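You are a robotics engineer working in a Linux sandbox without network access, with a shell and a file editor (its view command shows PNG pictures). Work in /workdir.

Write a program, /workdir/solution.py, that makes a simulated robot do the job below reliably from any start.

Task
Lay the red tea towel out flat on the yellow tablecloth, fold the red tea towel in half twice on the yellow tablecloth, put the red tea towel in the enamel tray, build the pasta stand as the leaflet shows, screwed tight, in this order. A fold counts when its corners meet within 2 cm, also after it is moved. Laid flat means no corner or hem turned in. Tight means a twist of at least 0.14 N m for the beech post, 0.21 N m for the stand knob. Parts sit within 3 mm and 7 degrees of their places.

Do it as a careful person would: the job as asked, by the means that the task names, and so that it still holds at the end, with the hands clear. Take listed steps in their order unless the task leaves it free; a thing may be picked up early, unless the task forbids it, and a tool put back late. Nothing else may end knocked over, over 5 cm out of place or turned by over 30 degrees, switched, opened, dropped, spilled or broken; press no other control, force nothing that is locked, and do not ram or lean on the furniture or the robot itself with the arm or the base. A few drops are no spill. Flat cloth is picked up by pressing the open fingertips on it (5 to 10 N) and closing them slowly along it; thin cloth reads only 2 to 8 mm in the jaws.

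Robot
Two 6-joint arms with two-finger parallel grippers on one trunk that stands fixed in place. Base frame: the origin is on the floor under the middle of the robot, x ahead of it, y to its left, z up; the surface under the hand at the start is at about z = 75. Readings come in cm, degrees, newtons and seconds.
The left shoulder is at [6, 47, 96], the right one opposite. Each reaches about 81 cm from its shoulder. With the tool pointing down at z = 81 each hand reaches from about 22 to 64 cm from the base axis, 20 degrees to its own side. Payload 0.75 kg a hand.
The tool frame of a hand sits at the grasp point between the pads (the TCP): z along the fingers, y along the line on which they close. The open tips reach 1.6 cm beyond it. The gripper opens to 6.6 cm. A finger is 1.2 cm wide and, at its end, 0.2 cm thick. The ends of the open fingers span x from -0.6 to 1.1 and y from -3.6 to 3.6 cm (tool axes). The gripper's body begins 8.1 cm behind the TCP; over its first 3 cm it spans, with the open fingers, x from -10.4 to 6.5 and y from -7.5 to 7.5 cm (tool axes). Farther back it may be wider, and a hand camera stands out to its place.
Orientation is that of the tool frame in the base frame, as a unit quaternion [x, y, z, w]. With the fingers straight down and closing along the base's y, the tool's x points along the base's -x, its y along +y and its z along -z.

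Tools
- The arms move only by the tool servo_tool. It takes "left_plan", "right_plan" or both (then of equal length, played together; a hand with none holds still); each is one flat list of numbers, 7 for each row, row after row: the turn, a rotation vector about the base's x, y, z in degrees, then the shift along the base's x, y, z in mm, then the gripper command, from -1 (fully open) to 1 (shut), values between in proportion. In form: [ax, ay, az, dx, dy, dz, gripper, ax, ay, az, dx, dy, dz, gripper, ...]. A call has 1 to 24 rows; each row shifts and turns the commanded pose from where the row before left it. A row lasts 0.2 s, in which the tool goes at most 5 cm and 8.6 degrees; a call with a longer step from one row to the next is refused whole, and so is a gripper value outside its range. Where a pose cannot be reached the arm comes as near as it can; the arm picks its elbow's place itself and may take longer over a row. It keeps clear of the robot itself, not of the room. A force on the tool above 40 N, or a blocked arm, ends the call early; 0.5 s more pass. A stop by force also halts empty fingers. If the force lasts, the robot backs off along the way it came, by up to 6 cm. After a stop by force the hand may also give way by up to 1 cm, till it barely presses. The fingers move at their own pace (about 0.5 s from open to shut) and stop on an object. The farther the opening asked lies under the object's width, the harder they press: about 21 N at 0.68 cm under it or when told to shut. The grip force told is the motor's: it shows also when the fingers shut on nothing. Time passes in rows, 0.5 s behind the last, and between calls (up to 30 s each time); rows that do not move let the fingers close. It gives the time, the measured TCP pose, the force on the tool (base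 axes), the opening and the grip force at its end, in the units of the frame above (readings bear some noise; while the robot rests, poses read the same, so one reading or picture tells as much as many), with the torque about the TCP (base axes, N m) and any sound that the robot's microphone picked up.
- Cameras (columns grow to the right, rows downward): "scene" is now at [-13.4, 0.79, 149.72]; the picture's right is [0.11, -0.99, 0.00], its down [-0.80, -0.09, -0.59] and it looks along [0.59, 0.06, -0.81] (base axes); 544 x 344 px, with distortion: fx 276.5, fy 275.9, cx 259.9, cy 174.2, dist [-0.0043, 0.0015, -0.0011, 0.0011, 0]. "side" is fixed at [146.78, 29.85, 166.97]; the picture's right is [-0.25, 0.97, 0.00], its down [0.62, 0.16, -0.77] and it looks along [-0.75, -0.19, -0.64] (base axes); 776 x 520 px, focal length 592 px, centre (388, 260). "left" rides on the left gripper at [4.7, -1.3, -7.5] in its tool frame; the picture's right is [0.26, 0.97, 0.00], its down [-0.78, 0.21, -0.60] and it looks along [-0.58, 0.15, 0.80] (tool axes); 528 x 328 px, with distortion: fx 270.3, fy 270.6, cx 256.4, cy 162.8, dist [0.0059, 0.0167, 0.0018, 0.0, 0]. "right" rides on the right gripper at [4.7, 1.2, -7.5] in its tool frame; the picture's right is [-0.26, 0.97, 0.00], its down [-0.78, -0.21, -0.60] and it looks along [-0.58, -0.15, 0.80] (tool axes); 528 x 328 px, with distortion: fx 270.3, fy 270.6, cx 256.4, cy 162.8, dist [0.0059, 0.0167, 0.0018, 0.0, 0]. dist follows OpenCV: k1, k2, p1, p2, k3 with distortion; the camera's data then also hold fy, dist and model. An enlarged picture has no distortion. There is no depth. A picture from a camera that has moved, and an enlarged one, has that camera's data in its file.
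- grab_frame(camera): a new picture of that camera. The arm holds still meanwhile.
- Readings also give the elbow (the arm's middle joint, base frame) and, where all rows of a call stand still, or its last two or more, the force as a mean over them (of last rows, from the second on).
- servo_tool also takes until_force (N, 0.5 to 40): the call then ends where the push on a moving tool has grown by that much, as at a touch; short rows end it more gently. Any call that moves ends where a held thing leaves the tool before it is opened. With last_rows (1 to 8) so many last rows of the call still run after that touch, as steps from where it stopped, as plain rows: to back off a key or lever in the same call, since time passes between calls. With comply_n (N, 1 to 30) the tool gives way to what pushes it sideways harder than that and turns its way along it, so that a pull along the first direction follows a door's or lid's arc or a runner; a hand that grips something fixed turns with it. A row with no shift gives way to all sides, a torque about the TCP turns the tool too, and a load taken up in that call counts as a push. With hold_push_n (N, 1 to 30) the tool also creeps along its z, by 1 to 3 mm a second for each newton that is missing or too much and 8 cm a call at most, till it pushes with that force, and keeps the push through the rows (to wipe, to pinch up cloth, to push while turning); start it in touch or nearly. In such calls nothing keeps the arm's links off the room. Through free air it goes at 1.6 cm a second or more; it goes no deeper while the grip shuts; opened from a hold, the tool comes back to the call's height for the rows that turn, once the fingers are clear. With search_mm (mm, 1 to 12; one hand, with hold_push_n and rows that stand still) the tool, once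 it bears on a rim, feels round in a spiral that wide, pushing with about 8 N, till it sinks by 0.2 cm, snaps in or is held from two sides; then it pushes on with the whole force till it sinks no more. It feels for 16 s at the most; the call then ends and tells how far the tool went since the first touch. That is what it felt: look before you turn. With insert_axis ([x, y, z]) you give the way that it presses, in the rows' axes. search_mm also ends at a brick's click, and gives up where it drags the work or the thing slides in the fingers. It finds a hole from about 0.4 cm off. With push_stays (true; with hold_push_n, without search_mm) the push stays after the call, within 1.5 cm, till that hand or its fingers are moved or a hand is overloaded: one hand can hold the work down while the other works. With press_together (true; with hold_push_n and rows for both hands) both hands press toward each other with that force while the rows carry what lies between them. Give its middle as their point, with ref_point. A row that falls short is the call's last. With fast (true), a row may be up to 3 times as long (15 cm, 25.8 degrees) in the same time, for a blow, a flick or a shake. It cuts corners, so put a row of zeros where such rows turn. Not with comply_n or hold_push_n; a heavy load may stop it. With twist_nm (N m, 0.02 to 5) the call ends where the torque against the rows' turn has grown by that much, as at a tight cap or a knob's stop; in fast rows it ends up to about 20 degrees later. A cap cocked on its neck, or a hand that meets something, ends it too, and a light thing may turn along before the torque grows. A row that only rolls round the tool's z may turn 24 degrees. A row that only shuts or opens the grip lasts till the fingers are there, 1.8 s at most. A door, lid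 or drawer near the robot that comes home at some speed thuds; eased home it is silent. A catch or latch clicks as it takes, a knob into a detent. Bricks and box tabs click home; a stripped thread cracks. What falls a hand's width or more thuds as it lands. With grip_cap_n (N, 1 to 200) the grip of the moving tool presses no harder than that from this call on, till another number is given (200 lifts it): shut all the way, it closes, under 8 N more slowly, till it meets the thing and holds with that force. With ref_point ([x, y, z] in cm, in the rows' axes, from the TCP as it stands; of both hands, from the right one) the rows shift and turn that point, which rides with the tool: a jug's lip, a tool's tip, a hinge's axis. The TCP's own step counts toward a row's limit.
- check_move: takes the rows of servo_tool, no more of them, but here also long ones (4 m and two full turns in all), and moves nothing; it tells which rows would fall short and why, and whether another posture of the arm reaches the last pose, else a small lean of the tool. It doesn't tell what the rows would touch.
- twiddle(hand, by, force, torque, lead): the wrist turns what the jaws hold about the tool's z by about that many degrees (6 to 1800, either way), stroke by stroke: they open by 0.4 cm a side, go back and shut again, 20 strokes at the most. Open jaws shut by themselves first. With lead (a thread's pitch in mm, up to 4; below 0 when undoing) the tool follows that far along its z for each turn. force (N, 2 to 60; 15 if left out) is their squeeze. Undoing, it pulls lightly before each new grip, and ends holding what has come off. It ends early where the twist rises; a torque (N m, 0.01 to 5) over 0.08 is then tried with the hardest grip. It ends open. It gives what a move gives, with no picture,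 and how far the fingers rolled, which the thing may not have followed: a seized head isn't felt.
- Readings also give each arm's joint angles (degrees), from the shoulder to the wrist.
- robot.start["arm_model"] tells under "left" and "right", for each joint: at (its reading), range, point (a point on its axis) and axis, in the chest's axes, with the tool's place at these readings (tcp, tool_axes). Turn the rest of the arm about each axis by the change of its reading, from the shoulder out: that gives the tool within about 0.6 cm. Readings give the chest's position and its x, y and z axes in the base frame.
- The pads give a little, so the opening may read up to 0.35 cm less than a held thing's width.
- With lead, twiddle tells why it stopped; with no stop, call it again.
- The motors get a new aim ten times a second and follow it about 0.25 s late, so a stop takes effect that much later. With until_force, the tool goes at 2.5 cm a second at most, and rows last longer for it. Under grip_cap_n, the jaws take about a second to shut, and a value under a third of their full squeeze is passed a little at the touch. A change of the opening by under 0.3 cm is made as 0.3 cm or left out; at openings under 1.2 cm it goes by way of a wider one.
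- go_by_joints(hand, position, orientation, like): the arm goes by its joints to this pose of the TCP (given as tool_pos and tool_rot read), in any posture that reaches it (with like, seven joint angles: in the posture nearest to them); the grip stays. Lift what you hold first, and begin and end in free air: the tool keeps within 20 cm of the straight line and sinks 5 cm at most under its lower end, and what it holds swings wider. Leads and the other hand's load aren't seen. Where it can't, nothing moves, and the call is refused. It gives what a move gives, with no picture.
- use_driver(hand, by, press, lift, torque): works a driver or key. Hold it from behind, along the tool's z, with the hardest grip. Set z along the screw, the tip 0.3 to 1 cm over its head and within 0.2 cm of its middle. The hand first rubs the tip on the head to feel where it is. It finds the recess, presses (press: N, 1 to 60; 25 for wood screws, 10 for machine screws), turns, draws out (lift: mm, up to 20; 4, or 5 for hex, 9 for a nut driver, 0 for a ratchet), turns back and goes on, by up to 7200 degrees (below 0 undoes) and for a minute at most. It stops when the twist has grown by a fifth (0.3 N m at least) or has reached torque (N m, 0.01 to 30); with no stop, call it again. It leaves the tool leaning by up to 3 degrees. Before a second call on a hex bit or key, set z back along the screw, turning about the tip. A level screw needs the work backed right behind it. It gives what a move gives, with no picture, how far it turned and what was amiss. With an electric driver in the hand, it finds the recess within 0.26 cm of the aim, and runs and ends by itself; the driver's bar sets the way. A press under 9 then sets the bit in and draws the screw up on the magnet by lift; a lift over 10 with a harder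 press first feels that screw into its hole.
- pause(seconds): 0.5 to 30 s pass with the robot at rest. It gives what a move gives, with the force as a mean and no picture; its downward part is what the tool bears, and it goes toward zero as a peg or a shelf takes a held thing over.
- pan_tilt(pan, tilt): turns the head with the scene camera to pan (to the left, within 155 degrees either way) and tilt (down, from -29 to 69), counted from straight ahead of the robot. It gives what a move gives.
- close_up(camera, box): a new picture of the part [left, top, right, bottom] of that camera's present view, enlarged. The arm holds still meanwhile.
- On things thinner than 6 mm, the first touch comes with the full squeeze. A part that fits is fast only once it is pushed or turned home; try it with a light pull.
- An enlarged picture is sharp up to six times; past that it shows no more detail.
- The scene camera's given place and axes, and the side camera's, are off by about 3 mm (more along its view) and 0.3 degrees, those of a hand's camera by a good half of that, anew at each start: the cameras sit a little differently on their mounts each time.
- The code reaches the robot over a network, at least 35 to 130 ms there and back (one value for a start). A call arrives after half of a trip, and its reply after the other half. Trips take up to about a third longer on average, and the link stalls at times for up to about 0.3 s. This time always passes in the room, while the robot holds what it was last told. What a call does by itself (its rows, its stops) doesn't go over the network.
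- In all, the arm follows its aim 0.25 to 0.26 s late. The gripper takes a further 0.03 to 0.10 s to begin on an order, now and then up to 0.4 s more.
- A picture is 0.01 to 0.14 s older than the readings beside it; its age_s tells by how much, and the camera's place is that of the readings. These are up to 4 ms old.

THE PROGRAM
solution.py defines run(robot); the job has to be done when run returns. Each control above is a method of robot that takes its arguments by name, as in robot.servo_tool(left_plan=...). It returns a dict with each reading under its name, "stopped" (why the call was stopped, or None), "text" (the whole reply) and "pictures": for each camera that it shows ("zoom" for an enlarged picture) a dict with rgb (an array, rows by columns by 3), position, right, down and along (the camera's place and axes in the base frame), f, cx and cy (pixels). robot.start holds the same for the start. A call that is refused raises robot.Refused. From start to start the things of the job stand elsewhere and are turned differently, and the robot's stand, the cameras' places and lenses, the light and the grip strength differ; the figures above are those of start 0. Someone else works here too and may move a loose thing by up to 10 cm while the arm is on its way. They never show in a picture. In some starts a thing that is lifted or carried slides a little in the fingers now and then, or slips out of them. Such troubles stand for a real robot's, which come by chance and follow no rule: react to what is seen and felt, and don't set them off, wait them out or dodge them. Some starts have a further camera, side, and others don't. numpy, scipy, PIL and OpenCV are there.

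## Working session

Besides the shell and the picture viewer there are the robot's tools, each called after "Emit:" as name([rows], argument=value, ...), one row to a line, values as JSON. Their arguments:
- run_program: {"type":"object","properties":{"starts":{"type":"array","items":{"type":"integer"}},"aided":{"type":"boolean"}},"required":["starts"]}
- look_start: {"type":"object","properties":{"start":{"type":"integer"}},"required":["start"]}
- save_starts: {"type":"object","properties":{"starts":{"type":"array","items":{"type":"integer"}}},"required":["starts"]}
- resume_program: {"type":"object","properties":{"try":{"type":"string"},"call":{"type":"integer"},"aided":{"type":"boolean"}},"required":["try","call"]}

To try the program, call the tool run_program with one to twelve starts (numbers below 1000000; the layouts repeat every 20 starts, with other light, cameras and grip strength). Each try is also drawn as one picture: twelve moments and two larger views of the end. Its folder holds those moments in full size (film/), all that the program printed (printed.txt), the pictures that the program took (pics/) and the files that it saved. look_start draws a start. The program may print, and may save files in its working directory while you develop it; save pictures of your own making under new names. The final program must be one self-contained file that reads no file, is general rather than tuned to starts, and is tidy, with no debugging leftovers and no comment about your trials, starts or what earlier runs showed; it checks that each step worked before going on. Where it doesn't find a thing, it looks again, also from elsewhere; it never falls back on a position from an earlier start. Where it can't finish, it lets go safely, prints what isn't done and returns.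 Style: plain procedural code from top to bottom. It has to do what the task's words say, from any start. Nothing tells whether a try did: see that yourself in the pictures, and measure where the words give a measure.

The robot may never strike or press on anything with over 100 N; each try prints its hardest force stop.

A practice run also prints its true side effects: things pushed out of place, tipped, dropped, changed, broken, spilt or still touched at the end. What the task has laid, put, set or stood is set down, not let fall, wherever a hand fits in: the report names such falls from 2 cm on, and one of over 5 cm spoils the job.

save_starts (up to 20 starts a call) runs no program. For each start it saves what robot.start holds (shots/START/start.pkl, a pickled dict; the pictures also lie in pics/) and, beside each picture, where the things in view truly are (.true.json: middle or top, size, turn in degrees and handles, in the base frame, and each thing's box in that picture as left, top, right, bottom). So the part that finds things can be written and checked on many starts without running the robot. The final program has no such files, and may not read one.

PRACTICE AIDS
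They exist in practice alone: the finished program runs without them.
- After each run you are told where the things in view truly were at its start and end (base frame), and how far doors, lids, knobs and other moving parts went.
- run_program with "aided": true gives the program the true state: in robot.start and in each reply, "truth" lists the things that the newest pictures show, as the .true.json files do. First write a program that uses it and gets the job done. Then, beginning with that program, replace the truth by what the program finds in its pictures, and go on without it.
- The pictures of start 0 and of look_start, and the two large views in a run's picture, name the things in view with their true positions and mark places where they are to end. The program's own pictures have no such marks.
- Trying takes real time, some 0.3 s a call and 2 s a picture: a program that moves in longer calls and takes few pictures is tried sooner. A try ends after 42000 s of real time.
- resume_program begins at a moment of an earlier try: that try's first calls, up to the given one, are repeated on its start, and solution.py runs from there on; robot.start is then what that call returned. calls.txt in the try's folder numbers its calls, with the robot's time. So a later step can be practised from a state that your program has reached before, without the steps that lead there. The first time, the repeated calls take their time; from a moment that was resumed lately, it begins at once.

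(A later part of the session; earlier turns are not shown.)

Emit:
run_program(starts=[415,430,441,408,384,358,334,416,432,323], aided=true)

```text
start 415: the program ran to its end; ended at 262 s after 147 calls; force stops 0; side effects: towel tray was pushed out of place; picture: runs/171_start415/film.png
truly, at the start (base frame, cm): red tea towel middle [42.2, 25.4, 75.9], its own corners [[24.9, 30.6, 75.1], [24.9, 17.2, 75.1], [59.9, 22.0, 75.1], [56.0, 35.9, 75.1]], 51% lying open; yellow tablecloth top [58.6, 16.1, 75.0], turned -90.0 degrees; towel tray top [37.7, 53.9, 75.4], turned -94.0 degrees; marble foot middle [50.1, 3.1, 77.6], turned -90.0 degrees; walnut hub middle [34.6, 5.1, 77.0], turned -90.0 degrees; brass washer middle [49.1, -12.9, 76.9], turned -90.0 degrees; drying rod middle [36.1, -2.4, 77.1], turned -90.0 degrees; drying rod middle [36.1, -6.2, 77.1], turned -90.0 degrees; drying rod middle [36.1, -10.0, 77.1], turned -90.0 degrees; drying rod middle [36.1, -13.8, 77.1], turned -90.0 degrees; drying rod middle [36.1, -17.6, 77.1], turned -90.0 degrees; drying rod middle [36.1, -21.4, 77.1], turned -90.0 degrees; drying rod middle [36.1, -25.2, 77.1], turned -90.0 degrees; drying rod middle [36.1, -29.0, 77.1], turned -90.0 degrees; beech post middle [55.6, -17.8, 77.7], turned 0.0 degrees; stand knob middle [49.1, -20.9, 77.4], turned -90.0 degrees
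truly, at the end (base frame, cm): red tea towel middle [45.3, 25.9, 75.1], its own corners [[26.4, 40.4, 75.1], [25.5, 14.1, 75.1], [63.4, 11.4, 75.1], [63.9, 39.3, 75.1]], 100% lying open; yellow tablecloth top [58.6, 16.1, 75.0], turned -90.0 degrees; towel tray top [53.7, 61.8, 75.4], turned -3.0 degrees; marble foot middle [50.1, 3.1, 77.6], turned -90.0 degrees; walnut hub middle [34.6, 5.1, 77.0], turned -90.0 degrees; brass washer middle [49.1, -12.9, 76.9], turned -90.0 degrees; drying rod middle [36.1, -2.4, 77.1], turned -90.0 degrees; drying rod middle [36.1, -6.2, 77.1], turned -90.0 degrees; drying rod middle [36.1, -10.0, 77.1], turned -90.0 degrees; drying rod middle [36.1, -13.8, 77.1], turned -90.0 degrees; drying rod middle [36.1, -17.6, 77.1], turned -90.0 degrees; drying rod middle [36.1, -21.4, 77.1], turned -90.0 degrees; drying rod middle [36.1, -25.2, 77.1], turned -90.0 degrees; drying rod middle [36.1, -29.0, 77.1], turned -90.0 degrees; beech post middle [55.6, -17.8, 77.7], turned 0.0 degrees; stand knob middle [49.1, -20.9, 77.4], turned -90.0 degrees
CRASH flat

start 430: the program ran to its end; ended at 191 s after 109 calls; force stops 0; side effects: towel tray was pushed out of place; picture: runs/171_start430/film.png
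truly, at the start (base frame, cm): red tea towel middle [44.8, 18.8, 75.9], its own corners [[28.4, 26.0, 75.1], [26.4, 12.9, 75.1], [62.0, 13.3, 75.1], [59.8, 27.6, 75.1]], 52% lying open; yellow tablecloth top [58.6, 11.1, 75.0], turned -90.0 degrees; towel tray top [41.8, 47.4, 75.4], turned -86.0 degrees; marble foot middle [50.1, -1.9, 77.6], turned -90.0 degrees; walnut hub middle [34.6, 0.1, 77.0], turned -90.0 degrees; brass washer middle [49.1, -17.9, 76.9], turned -90.0 degrees; drying rod middle [36.1, -7.4, 77.1], turned -90.0 degrees; drying rod middle [36.1, -11.2, 77.1], turned -90.0 degrees; drying rod middle [36.1, -15.0, 77.1], turned -90.0 degrees; drying rod middle [36.1, -18.8, 77.1], turned -90.0 degrees; drying rod middle [36.1, -22.6, 77.1], turned -90.0 degrees; drying rod middle [36.1, -26.4, 77.1], turned -90.0 degrees; drying rod middle [36.1, -30.2, 77.1], turned -90.0 degrees; drying rod middle [36.1, -34.0, 77.1], turned -90.0 degrees; beech post middle [55.6, -22.8, 77.7], turned 0.0 degrees; stand knob middle [49.1, -25.9, 77.4], turned -90.0 degrees
truly, at the end (base frame, cm): red tea towel middle [45.4, 22.2, 75.1], its own corners [[25.5, 35.6, 75.1], [26.6, 8.3, 75.2], [64.5, 8.9, 75.1], [61.8, 33.5, 75.1]], 100% lying open; yellow tablecloth top [58.6, 11.1, 75.0], turned -90.0 degrees; towel tray top [53.7, 57.0, 75.4], turned -3.0 degrees; marble foot middle [50.1, -1.9, 77.6], turned -90.0 degrees; walnut hub middle [34.6, 0.1, 77.0], turned -90.0 degrees; brass washer middle [49.1, -17.9, 76.9], turned -90.0 degrees; drying rod middle [36.1, -7.4, 77.1], turned -90.0 degrees; drying rod middle [36.1, -11.2, 77.1], turned -90.0 degrees; drying rod middle [36.1, -15.0, 77.1], turned -90.0 degrees; drying rod middle [36.1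, -18.8, 77.1], turned -90.0 degrees; drying rod middle [36.1, -22.6, 77.1], turned -90.0 degrees; drying rod middle [36.1, -26.4, 77.1], turned -90.0 degrees; drying rod middle [36.1, -30.2, 77.1], turned -90.0 degrees; drying rod middle [36.1, -34.0, 77.1], turned -90.0 degrees; beech post middle [55.6, -22.8, 77.7], turned 0.0 degrees; stand knob middle [49.1, -25.9, 77.4], turned -90.0 degrees
CRASH flat

start 441: the program ran to its end; ended at 243 s after 142 calls; force stops 0; side effects: towel tray was pushed out of place; picture: runs/171_start441/film.png
truly, at the start (base frame, cm): red tea towel middle [44.4, 25.1, 75.9], its own corners [[26.8, 29.2, 75.1], [27.8, 15.8, 75.1], [62.3, 22.8, 75.1], [57.6, 36.5, 75.1]], 52% lying open; yellow tablecloth top [58.6, 16.1, 75.0], turned -90.0 degrees; towel tray top [38.9, 52.2, 75.4], turned -88.0 degrees; marble foot middle [50.1, 3.1, 77.6], turned -90.0 degrees; walnut hub middle [34.6, 5.1, 77.0], turned -90.0 degrees; brass washer middle [49.1, -12.9, 76.9], turned -90.0 degrees; drying rod middle [36.1, -2.4, 77.1], turned -90.0 degrees; drying rod middle [36.1, -6.2, 77.1], turned -90.0 degrees; drying rod middle [36.1, -10.0, 77.1], turned -90.0 degrees; drying rod middle [36.1, -13.8, 77.1], turned -90.0 degrees; drying rod middle [36.1, -17.6, 77.1], turned -90.0 degrees; drying rod middle [36.1, -21.4, 77.1], turned -90.0 degrees; drying rod middle [36.1, -25.2, 77.1], turned -90.0 degrees; drying rod middle [36.1, -29.0, 77.1], turned -90.0 degrees; beech post middle [55.6, -17.8, 77.7], turned 0.0 degrees; stand knob middle [49.1, -20.9, 77.4], turned -90.0 degrees
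truly, at the end (base frame, cm): red tea towel middle [44.8, 25.8, 75.1], its own corners [[26.3, 40.6, 75.1], [24.9, 14.5, 75.2], [62.2, 11.2, 75.1], [63.7, 38.6, 75.1]], 100% lying open; yellow tablecloth top [58.6, 16.1, 75.0], turned -90.0 degrees; towel tray top [53.4, 61.2, 75.4], turned -3.0 degrees; marble foot middle [50.1, 3.1, 77.6], turned -90.0 degrees; walnut hub middle [34.6, 5.1, 77.0], turned -90.0 degrees; brass washer middle [49.1, -12.9, 76.9], turned -90.0 degrees; drying rod middle [36.1, -2.4, 77.1], turned -90.0 degrees; drying rod middle [36.1, -6.2, 77.1], turned -90.0 degrees; drying rod middle [36.1, -10.0, 77.1], turned -90.0 degrees; drying rod middle [36.1, -13.8, 77.1], turned -90.0 degrees; drying rod middle [36.1, -17.6, 77.1], turned -90.0 degrees; drying rod middle [36.1, -21.4, 77.1], turned -90.0 degrees; drying rod middle [36.1, -25.2, 77.1], turned -90.0 degrees; drying rod middle [36.1, -29.0, 77.1], turned -90.0 degrees; beech post middle [55.6, -17.8, 77.7], turned 0.0 degrees; stand knob middle [49.1, -20.9, 77.4], turned -90.0 degrees
CRASH flat

start 408: the program ran to its end; ended at 246 s after 139 calls; force stops 0; side effects: towel tray was pushed out of place; picture: runs/171_start408/film.png
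truly, at the start (base frame, cm): red tea towel middle [41.6, 25.3, 75.9], its own corners [[24.1, 30.5, 75.1], [24.5, 17.0, 75.1], [59.3, 22.1, 75.1], [55.5, 35.9, 75.1]], 52% lying open; yellow tablecloth top [58.6, 16.1, 75.0], turned -90.0 degrees; towel tray top [39.6, 52.8, 75.4], turned -81.0 degrees; marble foot middle [50.1, 3.1, 77.6], turned -90.0 degrees; walnut hub middle [34.6, 5.1, 77.0], turned -90.0 degrees; brass washer middle [49.1, -12.9, 76.9], turned -90.0 degrees; drying rod middle [36.1, -2.4, 77.1], turned -90.0 degrees; drying rod middle [36.1, -6.2, 77.1], turned -90.0 degrees; drying rod middle [36.1, -10.0, 77.1], turned -90.0 degrees; drying rod middle [36.1, -13.8, 77.1], turned -90.0 degrees; drying rod middle [36.1, -17.6, 77.1], turned -90.0 degrees; drying rod middle [36.1, -21.4, 77.1], turned -90.0 degrees; drying rod middle [36.1, -25.2, 77.1], turned -90.0 degrees; drying rod middle [36.1, -29.0, 77.1], turned -90.0 degrees; beech post middle [55.6, -17.8, 77.7], turned 0.0 degrees; stand knob middle [49.1, -20.9, 77.4], turned -90.0 degrees
truly, at the end (base frame, cm): red tea towel middle [45.2, 26.3, 75.1], its own corners [[26.4, 40.9, 75.9], [25.5, 14.6, 75.1], [63.2, 11.8, 75.1], [63.7, 39.6, 75.1]], 100% lying open; yellow tablecloth top [58.6, 16.1, 75.0], turned -90.0 degrees; towel tray top [53.8, 62.5, 75.4], turned -3.0 degrees; marble foot middle [50.1, 3.1, 77.6], turned -90.0 degrees; walnut hub middle [34.6, 5.1, 77.0], turned -90.0 degrees; brass washer middle [49.1, -12.9, 76.9], turned -90.0 degrees; drying rod middle [36.1, -2.4, 77.1], turned -90.0 degrees; drying rod middle [36.1, -6.2, 77.1], turned -90.0 degrees; drying rod middle [36.1, -10.0, 77.1], turned -90.0 degrees; drying rod middle [36.1,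 -13.8, 77.1], turned -90.0 degrees; drying rod middle [36.1, -17.6, 77.1], turned -90.0 degrees; drying rod middle [36.1, -21.4, 77.1], turned -90.0 degrees; drying rod middle [36.1, -25.2, 77.1], turned -90.0 degrees; drying rod middle [36.1, -29.0, 77.1], turned -90.0 degrees; beech post middle [55.6, -17.8, 77.7], turned 0.0 degrees; stand knob middle [49.1, -20.9, 77.4], turned -90.0 degrees
CRASH flat

start 384: the program ran to its end; ended at 249 s after 139 calls; force stops 0; side effects: towel tray was pushed out of place; picture: runs/171_start384/film.png
truly, at the start (base frame, cm): red tea towel middle [41.8, 24.1, 75.9], its own corners [[25.4, 31.3, 75.1], [23.8, 18.0, 75.1], [59.0, 18.5, 75.1], [56.8, 32.9, 75.1]], 52% lying open; yellow tablecloth top [58.6, 16.1, 75.0], turned -90.0 degrees; towel tray top [40.9, 46.1, 75.4], turned -87.0 degrees; marble foot middle [50.1, 3.1, 77.6], turned -90.0 degrees; walnut hub middle [34.6, 5.1, 77.0], turned -90.0 degrees; brass washer middle [49.1, -12.9, 76.9], turned -90.0 degrees; drying rod middle [36.1, -2.4, 77.1], turned -90.0 degrees; drying rod middle [36.1, -6.2, 77.1], turned -90.0 degrees; drying rod middle [36.1, -10.0, 77.1], turned -90.0 degrees; drying rod middle [36.1, -13.8, 77.1], turned -90.0 degrees; drying rod middle [36.1, -17.6, 77.1], turned -90.0 degrees; drying rod middle [36.1, -21.4, 77.1], turned -90.0 degrees; drying rod middle [36.1, -25.2, 77.1], turned -90.0 degrees; drying rod middle [36.1, -29.0, 77.1], turned -90.0 degrees; beech post middle [55.6, -17.8, 77.7], turned 0.0 degrees; stand knob middle [49.1, -20.9, 77.4], turned -90.0 degrees
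truly, at the end (base frame, cm): red tea towel middle [46.1, 26.2, 75.2], its own corners [[27.7, 35.5, 75.5], [25.4, 15.5, 75.4], [63.2, 10.9, 75.1], [64.7, 38.8, 75.1]], 93% lying open; yellow tablecloth top [58.6, 16.1, 75.0], turned -90.0 degrees; towel tray top [53.6, 62.6, 75.4], turned 0.0 degrees; marble foot middle [50.1, 3.1, 77.6], turned -90.0 degrees; walnut hub middle [34.6, 5.1, 77.0], turned -90.0 degrees; brass washer middle [49.1, -12.9, 76.9], turned -90.0 degrees; drying rod middle [36.1, -2.4, 77.1], turned -90.0 degrees; drying rod middle [36.1, -6.2, 77.1], turned -90.0 degrees; drying rod middle [36.1, -10.0, 77.1], turned -90.0 degrees; drying rod middle [36.1, -13.8, 77.1], turned -90.0 degrees; drying rod middle [36.1, -17.6, 77.1], turned -90.0 degrees; drying rod middle [36.1, -21.4, 77.1], turned -90.0 degrees; drying rod middle [36.1, -25.2, 77.1], turned -90.0 degrees; drying rod middle [36.1, -29.0, 77.1], turned -90.0 degrees; beech post middle [55.6, -17.8, 77.7], turned 0.0 degrees; stand knob middle [49.1, -20.9, 77.4], turned -90.0 degrees
Trying again: the towel does not lie flat.
CRASH not flat

start 358: the program ran to its end; ended at 217 s after 126 calls; force stops 0; side effects: towel tray was pushed out of place; picture: runs/171_start358/film.png
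truly, at the start (base frame, cm): red tea towel middle [46.9, 29.4, 75.9], its own corners [[29.9, 34.6, 75.1], [29.6, 21.4, 75.1], [64.5, 25.8, 75.1], [61.0, 39.7, 75.1]], 52% lying open; yellow tablecloth top [58.6, 21.1, 75.0], turned -90.0 degrees; towel tray top [41.8, 56.5, 75.4], turned -95.0 degrees; marble foot middle [50.1, 8.1, 77.6], turned -90.0 degrees; walnut hub middle [34.6, 10.1, 77.0], turned -90.0 degrees; brass washer middle [49.1, -7.9, 76.9], turned -90.0 degrees; drying rod middle [36.1, 2.6, 77.1], turned -90.0 degrees; drying rod middle [36.1, -1.2, 77.1], turned -90.0 degrees; drying rod middle [36.1, -5.0, 77.1], turned -90.0 degrees; drying rod middle [36.1, -8.8, 77.1], turned -90.0 degrees; drying rod middle [36.1, -12.6, 77.1], turned -90.0 degrees; drying rod middle [36.1, -16.4, 77.1], turned -90.0 degrees; drying rod middle [36.1, -20.2, 77.1], turned -90.0 degrees; drying rod middle [36.1, -24.0, 77.1], turned -90.0 degrees; beech post middle [55.6, -12.8, 77.7], turned 0.0 degrees; stand knob middle [49.1, -15.9, 77.4], turned -90.0 degrees
truly, at the end (base frame, cm): red tea towel middle [45.7, 29.0, 75.1], its own corners [[25.7, 41.9, 75.1], [27.3, 14.9, 75.1], [65.1, 16.3, 75.1], [63.5, 43.9, 75.1]], 100% lying open; yellow tablecloth top [58.6, 21.1, 75.0], turned -90.0 degrees; towel tray top [53.7, 62.6, 75.4], turned -4.0 degrees; marble foot middle [49.7, 4.0, 77.6], turned -89.0 degrees; walnut hub middle [34.2, 5.7, 77.0], turned -89.0 degrees; brass washer middle [49.0, -12.0, 76.9], turned -89.0 degrees; drying rod middle [35.8, -1.8, 77.1], turned -89.0 degrees; drying rod middle [35.9, -5.6, 77.1], turned -89.0 degrees; drying rod middle [36.0, -9.4, 77.1], turned -89.0 degrees; drying rod middle [36.1, -13.2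, 77.1], turned -89.0 degrees; drying rod middle [36.1, -17.0, 77.1], turned -89.0 degrees; drying rod middle [36.2, -20.8, 77.1], turned -89.0 degrees; drying rod middle [36.3, -24.6, 77.1], turned -89.0 degrees; drying rod middle [36.4, -28.4, 77.1], turned -89.0 degrees; beech post middle [55.6, -16.7, 77.7], turned 1.0 degrees; stand knob middle [49.2, -20.0, 77.4], turned -89.0 degrees
CRASH flat

start 334: the program ran to its end; ended at 266 s after 151 calls; force stops 0; side effects: towel tray was pushed out of place; picture: runs/171_start334/film.png
truly, at the start (base frame, cm): red tea towel middle [43.2, 25.0, 76.0], its own corners [[26.9, 33.0, 75.1], [24.8, 19.8, 75.1], [60.1, 18.1, 75.1], [58.8, 32.9, 75.1]], 51% lying open; yellow tablecloth top [58.6, 16.1, 75.0], turned -90.0 degrees; towel tray top [36.7, 45.5, 75.4], turned -89.0 degrees; marble foot middle [50.1, 3.1, 77.6], turned -90.0 degrees; walnut hub middle [34.6, 5.1, 77.0], turned -90.0 degrees; brass washer middle [49.1, -12.9, 76.9], turned -90.0 degrees; drying rod middle [36.1, -2.4, 77.1], turned -90.0 degrees; drying rod middle [36.1, -6.2, 77.1], turned -90.0 degrees; drying rod middle [36.1, -10.0, 77.1], turned -90.0 degrees; drying rod middle [36.1, -13.8, 77.1], turned -90.0 degrees; drying rod middle [36.1, -17.6, 77.1], turned -90.0 degrees; drying rod middle [36.1, -21.4, 77.1], turned -90.0 degrees; drying rod middle [36.1, -25.3, 77.1], turned -90.0 degrees; drying rod middle [36.1, -29.0, 77.1], turned -90.0 degrees; beech post middle [55.6, -17.8, 77.7], turned 0.0 degrees; stand knob middle [49.1, -20.9, 77.4], turned -90.0 degrees
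truly, at the end (base frame, cm): red tea towel middle [45.6, 25.8, 75.1], its own corners [[26.7, 40.7, 75.1], [26.2, 14.0, 75.2], [63.7, 11.5, 75.1], [64.1, 39.0, 75.1]], 100% lying open; yellow tablecloth top [58.6, 16.1, 75.0], turned -90.0 degrees; towel tray top [54.3, 62.2, 75.4], turned -3.0 degrees; marble foot middle [50.1, 3.1, 77.6], turned -90.0 degrees; walnut hub middle [34.6, 5.1, 77.0], turned -90.0 degrees; brass washer middle [49.1, -12.9, 76.9], turned -90.0 degrees; drying rod middle [36.1, -2.4, 77.1], turned -90.0 degrees; drying rod middle [36.1, -6.2, 77.1], turned -90.0 degrees; drying rod middle [36.1, -10.0, 77.1], turned -90.0 degrees; drying rod middle [36.1, -13.8, 77.1], turned -90.0 degrees; drying rod middle [36.1, -17.6, 77.1], turned -90.0 degrees; drying rod middle [36.1, -21.4, 77.1], turned -90.0 degrees; drying rod middle [36.1, -25.3, 77.1], turned -90.0 degrees; drying rod middle [36.1, -29.0, 77.1], turned -90.0 degrees; beech post middle [55.6, -17.8, 77.7], turned 0.0 degrees; stand knob middle [49.1, -20.9, 77.4], turned -90.0 degrees
Trying again: the tray did not come along.
CRASH flat

start 416: the program ran to its end; ended at 201 s after 113 calls; force stops 0; side effects: towel tray was pushed out of place; picture: runs/171_start416/film.png
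truly, at the start (base frame, cm): red tea towel middle [42.5, 25.7, 76.1], its own corners [[25.9, 33.3, 75.1], [24.6, 20.5, 75.1], [59.5, 19.3, 75.1], [58.1, 34.0, 75.1]], 48% lying open; yellow tablecloth top [58.6, 16.1, 75.0], turned -90.0 degrees; towel tray top [38.9, 52.1, 75.4], turned -83.0 degrees; marble foot middle [50.1, 3.1, 77.6], turned -90.0 degrees; walnut hub middle [34.6, 5.1, 77.0], turned -90.0 degrees; brass washer middle [49.1, -12.9, 76.9], turned -90.0 degrees; drying rod middle [36.1, -2.4, 77.1], turned -90.0 degrees; drying rod middle [36.1, -6.2, 77.1], turned -90.0 degrees; drying rod middle [36.1, -10.0, 77.1], turned -90.0 degrees; drying rod middle [36.1, -13.8, 77.1], turned -90.0 degrees; drying rod middle [36.1, -17.6, 77.1], turned -90.0 degrees; drying rod middle [36.1, -21.4, 77.1], turned -90.0 degrees; drying rod middle [36.1, -25.2, 77.1], turned -90.0 degrees; drying rod middle [36.1, -29.0, 77.1], turned -90.0 degrees; beech post middle [55.6, -17.8, 77.7], turned 0.0 degrees; stand knob middle [49.1, -20.9, 77.4], turned -90.0 degrees
truly, at the end (base frame, cm): red tea towel middle [46.9, 24.0, 75.2], its own corners [[28.6, 39.1, 75.4], [27.0, 12.0, 75.2], [63.7, 8.9, 75.1], [65.4, 36.6, 75.1]], 96% lying open; yellow tablecloth top [58.6, 16.1, 75.0], turned -90.0 degrees; towel tray top [53.8, 61.2, 75.4], turned -2.0 degrees; marble foot middle [50.1, 3.1, 77.6], turned -90.0 degrees; walnut hub middle [34.6, 5.1, 77.0], turned -90.0 degrees; brass washer middle [49.1, -12.9, 76.9], turned -90.0 degrees; drying rod middle [36.1, -2.4, 77.1], turned -90.0 degrees; drying rod middle [36.1, -6.2, 77.1], turned -90.0 degrees; drying rod middle [36.1, -10.0, 77.1], turned -90.0 degrees; drying rod middle [36.1, -13.8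, 77.1], turned -90.0 degrees; drying rod middle [36.1, -17.6, 77.1], turned -90.0 degrees; drying rod middle [36.1, -21.4, 77.1], turned -90.0 degrees; drying rod middle [36.1, -25.2, 77.1], turned -90.0 degrees; drying rod middle [36.1, -29.0, 77.1], turned -90.0 degrees; beech post middle [55.6, -17.8, 77.7], turned 0.0 degrees; stand knob middle [49.1, -20.9, 77.4], turned -90.0 degrees
CRASH flat

start 432: the program ran to its end; ended at 256 s after 148 calls; force stops 0; side effects: towel tray was pushed out of place; picture: runs/171_start432/film.png
truly, at the start (base frame, cm): red tea towel middle [41.4, 25.3, 75.9], its own corners [[23.9, 29.8, 75.1], [24.5, 16.4, 75.1], [59.3, 22.5, 75.1], [54.8, 36.4, 75.1]], 51% lying open; yellow tablecloth top [58.6, 16.1, 75.0], turned -90.0 degrees; towel tray top [39.7, 45.4, 75.4], turned -90.0 degrees; marble foot middle [50.1, 3.1, 77.6], turned -90.0 degrees; walnut hub middle [34.6, 5.1, 77.0], turned -90.0 degrees; brass washer middle [49.1, -12.9, 76.9], turned -90.0 degrees; drying rod middle [36.1, -2.4, 77.1], turned -90.0 degrees; drying rod middle [36.1, -6.2, 77.1], turned -90.0 degrees; drying rod middle [36.1, -10.0, 77.1], turned -90.0 degrees; drying rod middle [36.1, -13.8, 77.1], turned -90.0 degrees; drying rod middle [36.1, -17.6, 77.1], turned -90.0 degrees; drying rod middle [36.1, -21.4, 77.1], turned -90.0 degrees; drying rod middle [36.1, -25.2, 77.1], turned -90.0 degrees; drying rod middle [36.1, -29.0, 77.1], turned -90.0 degrees; beech post middle [55.6, -17.8, 77.7], turned 0.0 degrees; stand knob middle [49.1, -20.9, 77.4], turned -90.0 degrees
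truly, at the end (base frame, cm): red tea towel middle [45.6, 26.0, 75.1], its own corners [[27.0, 41.2, 75.1], [25.6, 15.1, 75.1], [63.0, 11.2, 75.1], [64.6, 38.9, 75.1]], 100% lying open; yellow tablecloth top [58.6, 16.1, 75.0], turned -90.0 degrees; towel tray top [53.7, 61.8, 75.4], turned -3.0 degrees; marble foot middle [50.1, 3.1, 77.6], turned -90.0 degrees; walnut hub middle [34.6, 5.1, 77.0], turned -90.0 degrees; brass washer middle [49.1, -12.9, 76.9], turned -90.0 degrees; drying rod middle [36.1, -2.4, 77.1], turned -90.0 degrees; drying rod middle [36.1, -6.2, 77.1], turned -90.0 degrees; drying rod middle [36.1, -10.0, 77.1], turned -90.0 degrees; drying rod middle [36.1, -13.8, 77.1], turned -90.0 degrees; drying rod middle [36.1, -17.6, 77.1], turned -90.0 degrees; drying rod middle [36.1, -21.4, 77.1], turned -90.0 degrees; drying rod middle [36.1, -25.2, 77.1], turned -90.0 degrees; drying rod middle [36.1, -29.0, 77.1], turned -90.0 degrees; beech post middle [55.6, -17.8, 77.7], turned 0.0 degrees; stand knob middle [49.1, -20.9, 77.4], turned -90.0 degrees
CRASH flat

start 323: the program ran to its end; ended at 178 s after 100 calls; force stops 0; side effects: towel tray was pushed out of place; picture: runs/171_start323/film.png
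truly, at the start (base frame, cm): red tea towel middle [46.3, 26.5, 75.9], its own corners [[29.9, 33.9, 75.1], [28.1, 20.8, 75.1], [63.4, 20.1, 75.1], [61.7, 34.9, 75.1]], 51% lying open; yellow tablecloth top [58.6, 16.1, 75.0], turned -90.0 degrees; towel tray top [41.3, 52.3, 75.4], turned -93.0 degrees; marble foot middle [50.1, 3.1, 77.6], turned -90.0 degrees; walnut hub middle [34.6, 5.1, 77.0], turned -90.0 degrees; brass washer middle [49.1, -12.9, 76.9], turned -90.0 degrees; drying rod middle [36.1, -2.4, 77.1], turned -90.0 degrees; drying rod middle [36.1, -6.2, 77.1], turned -90.0 degrees; drying rod middle [36.1, -10.0, 77.1], turned -90.0 degrees; drying rod middle [36.1, -13.8, 77.1], turned -90.0 degrees; drying rod middle [36.1, -17.6, 77.1], turned -90.0 degrees; drying rod middle [36.1, -21.4, 77.1], turned -90.0 degrees; drying rod middle [36.1, -25.2, 77.1], turned -90.0 degrees; drying rod middle [36.1, -29.0, 77.1], turned -90.0 degrees; beech post middle [55.6, -17.8, 77.7], turned 0.0 degrees; stand knob middle [49.1, -20.9, 77.4], turned -90.0 degrees
truly, at the end (base frame, cm): red tea towel middle [45.2, 28.2, 75.1], its own corners [[25.8, 42.6, 75.1], [26.0, 15.1, 75.2], [64.0, 14.4, 75.1], [63.4, 42.3, 75.1]], 100% lying open; yellow tablecloth top [58.6, 16.1, 75.0], turned -90.0 degrees; towel tray top [53.7, 62.1, 75.4], turned -2.0 degrees; marble foot middle [50.1, 3.1, 77.6], turned -90.0 degrees; walnut hub middle [34.6, 5.1, 77.0], turned -90.0 degrees; brass washer middle [49.1, -12.9, 76.9], turned -90.0 degrees; drying rod middle [36.1, -2.4, 77.1], turned -90.0 degrees; drying rod middle [36.1, -6.2, 77.1], turned -90.0 degrees; drying rod middle [36.1, -10.0, 77.1], turned -90.0 degrees; drying rod middle [36.1,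 -13.8, 77.1], turned -90.0 degrees; drying rod middle [36.1, -17.6, 77.1], turned -90.0 degrees; drying rod middle [36.1, -21.4, 77.1], turned -90.0 degrees; drying rod middle [36.1, -25.2, 77.1], turned -90.0 degrees; drying rod middle [36.1, -29.0, 77.1], turned -90.0 degrees; beech post middle [55.6, -17.8, 77.7], turned 0.0 degrees; stand knob middle [49.1, -20.9, 77.4], turned -90.0 degrees
CRASH flat
```

```bash
cd /workdir && python3 tmp/sh.py 171
```

```text
323 #76  0.3/0.2 sp19 sh 0.4/-0.1/1.3/0.6 cut 0.4/0.3/0.2/0.2 a0.94 OK
334  None the tray did not come along
    #90 T 0.3/0.4 sp20 sh 1.2/0.4/1.9/0.8 cut 0.4/0.6/0.2/0.6 a0.93 OK
358 #103  0.3/0.2 sp18 sh 0.5/0.3/0.7/0.6 cut 0.7/0.2/0.1/0.4 a0.95 OK
384 #77 T 0.3/0.3 sp19 sh 0.9/-0.1/3.2/4.9 cut 0.2/0.4/0.2/0.1 a0.86
408 #78 T 0.3/0.2 sp19 sh 1.0/0.2/1.7/1.1 cut 0.4/0.3/0.1/0.5 a0.92 OK
415 #77 T 0.3/0.4 sp20 sh 0.6/0.2/0.5/1.2 cut 0.3/0.1/0.1/1.1 a0.94 OK
416 #80  0.3/0.6 sp19 sh 1.1/1.8/2.1/0.7 cut 0.3/0.1/0.3/0.5 a0.91 OK
430 #77  0.3/0.3 sp19 sh 0.8/0.1/1.3/0.7 cut 0.2/0.2/1.5/0.3 a0.95 OK
432 #83 T 0.3/0.4 sp22 sh 1.1/-0.0/1.4/0.9 cut 0.5/0.6/0.3/0.8 a0.92 OK
441 #79 T 0.3/0.6 sp20 sh 0.6/0.3/1.5/1.0 cut 0.6/0.3/0.2/0.3 a0.94 OK
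```

```bash
cd /workdir && grep -n "def is_flat" -A45 src/towel.py && grep -n "def lay_flat" -A75 src/towel.py
```

```text
321:def is_flat(towel, leeway=0.0):
322-    """Whether the towel lies along the table at its full size, with no more than a little of a corner or hem missing."""
323-    short, shown = np.tile(TOWEL, 2) - sides_of(towel["corners"]), area_in(towel["outline"]) / np.prod(TOWEL)
324-    log('flat?', short, towel["cut"], shown)
325-    short[2] -= np.clip(70 * (shown - 0.905), 0, 1.7)  # the left side's far end is seen less surely than the area
326-    blunt = towel["cut"].max() - np.clip(25 * (shown - 0.94), 0, 0.45)
327-    return lies_along(towel) and max(blunt - 1.3, short.max() - 2.2) < leeway and shown > 0.9
328-
329-
330-def lies_along(towel):
331-    """Whether the towel lies at about its full length, with a short edge toward the robot."""
332-    corners = towel["corners"]
333-    return (sides_of(corners) > (29.5, 0, 25, 11)).all() and abs(bearing(corners[1] - corners[0])) < 45
334-
335-
336-def tip_of(towel, way):
337-    """The point of the towel that lies farthest that way, and the way inward from it."""
338-    outline = towel["outline"]
339-    tip = outline[np.argmax(outline @ way)]
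340-    return tip, unit(outline[abs(np.linalg.norm(outline - tip, axis=1) - 5) < 1].mean(0) - tip)
341-
342-
343-def draw_out(by):
344-    """Lifts the towel by what the left hand holds and lays it down trailing, that far off its usual place; returns the tip that hung lowest."""
345-    held, yaw, start = tips("left"), yaw_of("left"), on_table(-1, 1) + by
346-    up = [(held, 3, yaw), (0.8 * held + 0.2 * start, 25, yaw), (0.4 * held + 0.6 * start, 46, 90), (start, 46, 90)]
347-    for way in (up, [(start + run * heading(24), 46 - 0.9 * run, 100) for run in (23, 47)]):
348-        need(carry({"left": [fingertips("left", *at) for at in way]}, rest=4), "the towel slipped from the hand")
349-    hs('rope'); tw('rope')
350-    return tip_of(towel_in(see_table()), heading(205))
351-
352-
353-def take_diagonal(towel):
354-    """Gets two opposite corners out of a heap, or by its top layer out of a packet: what hangs lowest is a corner, and from a corner the opposite one."""
355-    (tip, inward), by, goal = tip_of(towel, heading(145)), ORIGIN, on_table(4, 2.5)
356-    S["by top"] = area_in(towel["outline"]) < 0.35 * np.prod(TOWEL) and not S.get("by top")
357-    if S["by top"]:
358-        gather(dict(left=(tip + 4 * inward, inward)), 0, bite=3.2)
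359-    else:
360-        gather(dict(left=(tip, inward)), bite=4.2)
361-    for k in range(6):
362-        tip, inward = draw_out(by)
363-        log('ROPE', apart(tip, tips("left")), tip - goal)
364-        if apart(tip, tips("left")) < 35 + 4 * (S["opening"]["left"] > 0.45):
365-            gather(dict(left=tip_of(see_towel(), heading(205 + 25 * (-1) ** k))), bite=3.6)
366-            by = ORIGIN
436:def lay_flat(leeway):
437-    """Shakes the towel out by its near edge; if that is not free, or four such shakes have not helped, by two corners."""
438-    towel = see_towel()
439-    if not is_flat(towel, leeway):
440-        S["shakes"] = (S.get("shakes", 0) + 1) % 5 * lies_along(towel)
441-        if S["shakes"]:
442-            towel = bring_near()
443-            hem = TOWEL[1] - sides_of(towel["corners"])[3]  # a hem that lies turned under falls out only if the hand takes hold beside it
444-            take_edge(towel, 4.2 if 3.6 < hem < 6.5 or S["shakes"] == 3 and hem > 2 else 2.2)
445-        else:
446-            take_corners(towel)
447-        fling_out()
448-        towel = see_towel()
449-        if not is_flat(towel) and (towel["corners"][2] - towel["corners"][1])[1] > TOWEL[1] - 3:  # what lies turned in at the near end falls out over the edge
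450-            log('TIP OUT')
451-            push_out(TOWEL[0])
452-            draw_up(TOWEL[0] - 9)
453-            draw_up(TOWEL[0])
454-            towel = see_towel()
455-        for k in np.flatnonzero((abs(towel["cut"] - 1.4) < 0.6) & lies_along(towel)):
456-            pat(towel["corners"][k], unit(inside_corner(towel["corners"], k) - towel["corners"][k]))
457-            towel = see_towel()
458-        need(is_flat(towel, leeway), "the towel does not lie flat")
459-    S["shakes"], S["stripes"] = 0, {fold: stripes_along(towel, fold) for fold in (1, 2)}
460-    S["lay flat"] = S.get("lay flat") or is_flat(towel)
461-    checkpoint('flat')
462-
463-
464-def slide(corners, goal, turn):
465-    """Strokes the towel till its far right corner is at goal; the fingers press where that also turns it by about that much."""
466-    middle, best = corners.mean(0), (np.inf, None)
467-    inner = np.array([inside_corner(corners, k) for k in range(4)])
468-    for start in np.linspace(np.linspace(inner[0], inner[1], 17), np.linspace(inner[3], inner[2], 17), 25).reshape(-1, 3):
469-        end, arm = goal + rot(turn * UP) @ (start - corners[1]), start - middle
470-        off = np.radians(wrap(bearing(end - start) - bearing(arm)))
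471-        turned = off - 2 * np.arctan(np.tan(off / 2) * np.exp(-norm(end - start) * norm(arm) / (norm(arm) ** 2 + (0.29 * apart(*corners[::2])) ** 2)))
472-        ahead = ((corners - start) @ unit(end - start)).max()
473-        cost = abs(np.degrees(turned) - turn) + 0.7 * max(ahead - 12, 0) + 0.05 * ahead + max(apart(start, shoulder("left")) - 55, 0)
474-        if end[0] > S["edge"] + 2.2 and cost < best[0]:
475-            best = cost, [start, end]
476-    log("slide", turn, best[0], *np.ravel(best[1] or [])[[0, 1, 3, 4]])
477-    need(best[1], "the towel cannot be slid into place")
478-    stroke(best[1], np.clip(turn, -35, 35))
479-
480-
481-def push_out(length):
482-    """Slides the towel out over the table's edge, a little askew, till the right hand reaches its far edge; returns what is seen of it then."""
483-    for k in range(8):
484-        towel = see_towel()
485-        corners = towel["corners"]
486-        yaw = bearing(corners[2] - corners[1]) - 90
487-        centre = shoulder("right") + 2.3 * heading(yaw) + 11 * heading(yaw + 90)
488-        goal = on_table(0, 0.9)
489-        goal[0] = min(centre[0] + np.sqrt(max((REACH - 2.3) ** 2 - (goal[1] - centre[1]) ** 2, 0)), S["edge"] + 0.7 * length)
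490-        lying = (goal[0] - S["edge"] + (corners[2, 0] - corners[1, 0]) / 2) / heading(yaw)[0]
491-        log('out', yaw, goal, lying / length, apart(corners[1], centre))
492-        if abs(yaw + 3) > 9 or corners[1, 0] > goal[0] + (17 if lying > (0.465 - 0.008 * k) * length else 5):
493-            slide(corners, on_table(np.clip(corners[1, 0] - S["edge"] - 11, 0.78 * length, length + 2), 0.9), ASKEW - yaw)
494-        elif corners[1, 0] > goal[0] + 5:
495-            slide(corners, goal - vec(0.3, 0.3, 0), np.clip(ASKEW - yaw, -4, 0))
496-        elif apart(corners[1], centre) > REACH - 1.3 or corners[1, 1] < S["board"] - 0.7:
497-            stroke(inside_corner(corners, 1) + np.outer((0, apart(goal, corners[1]) + 0.5), unit(goal - corners[1])))
498-        else:
499-            return towel
500-    raise Failed("the towel is not where both hands reach it")
501-
502-
503-def sides_at(towel, back):
504-    """Where the towel's right and left side are, that far from its far edge."""
505-    corners, outline = towel["corners"], towel["outline"]
506-    v = unit(corners[2] - corners[1])
507-    across = outline[abs((outline - corners[1]) @ np.cross(UP, v) - back) < 1]
508-    right = (across - corners[1:3].mean(0)) @ v < 0
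509-    need(right.any() and not right.all(), "the towel's sides are not to be seen")
510-    return np.array([across[right].mean(0), across[~right].mean(0)])
511-
```

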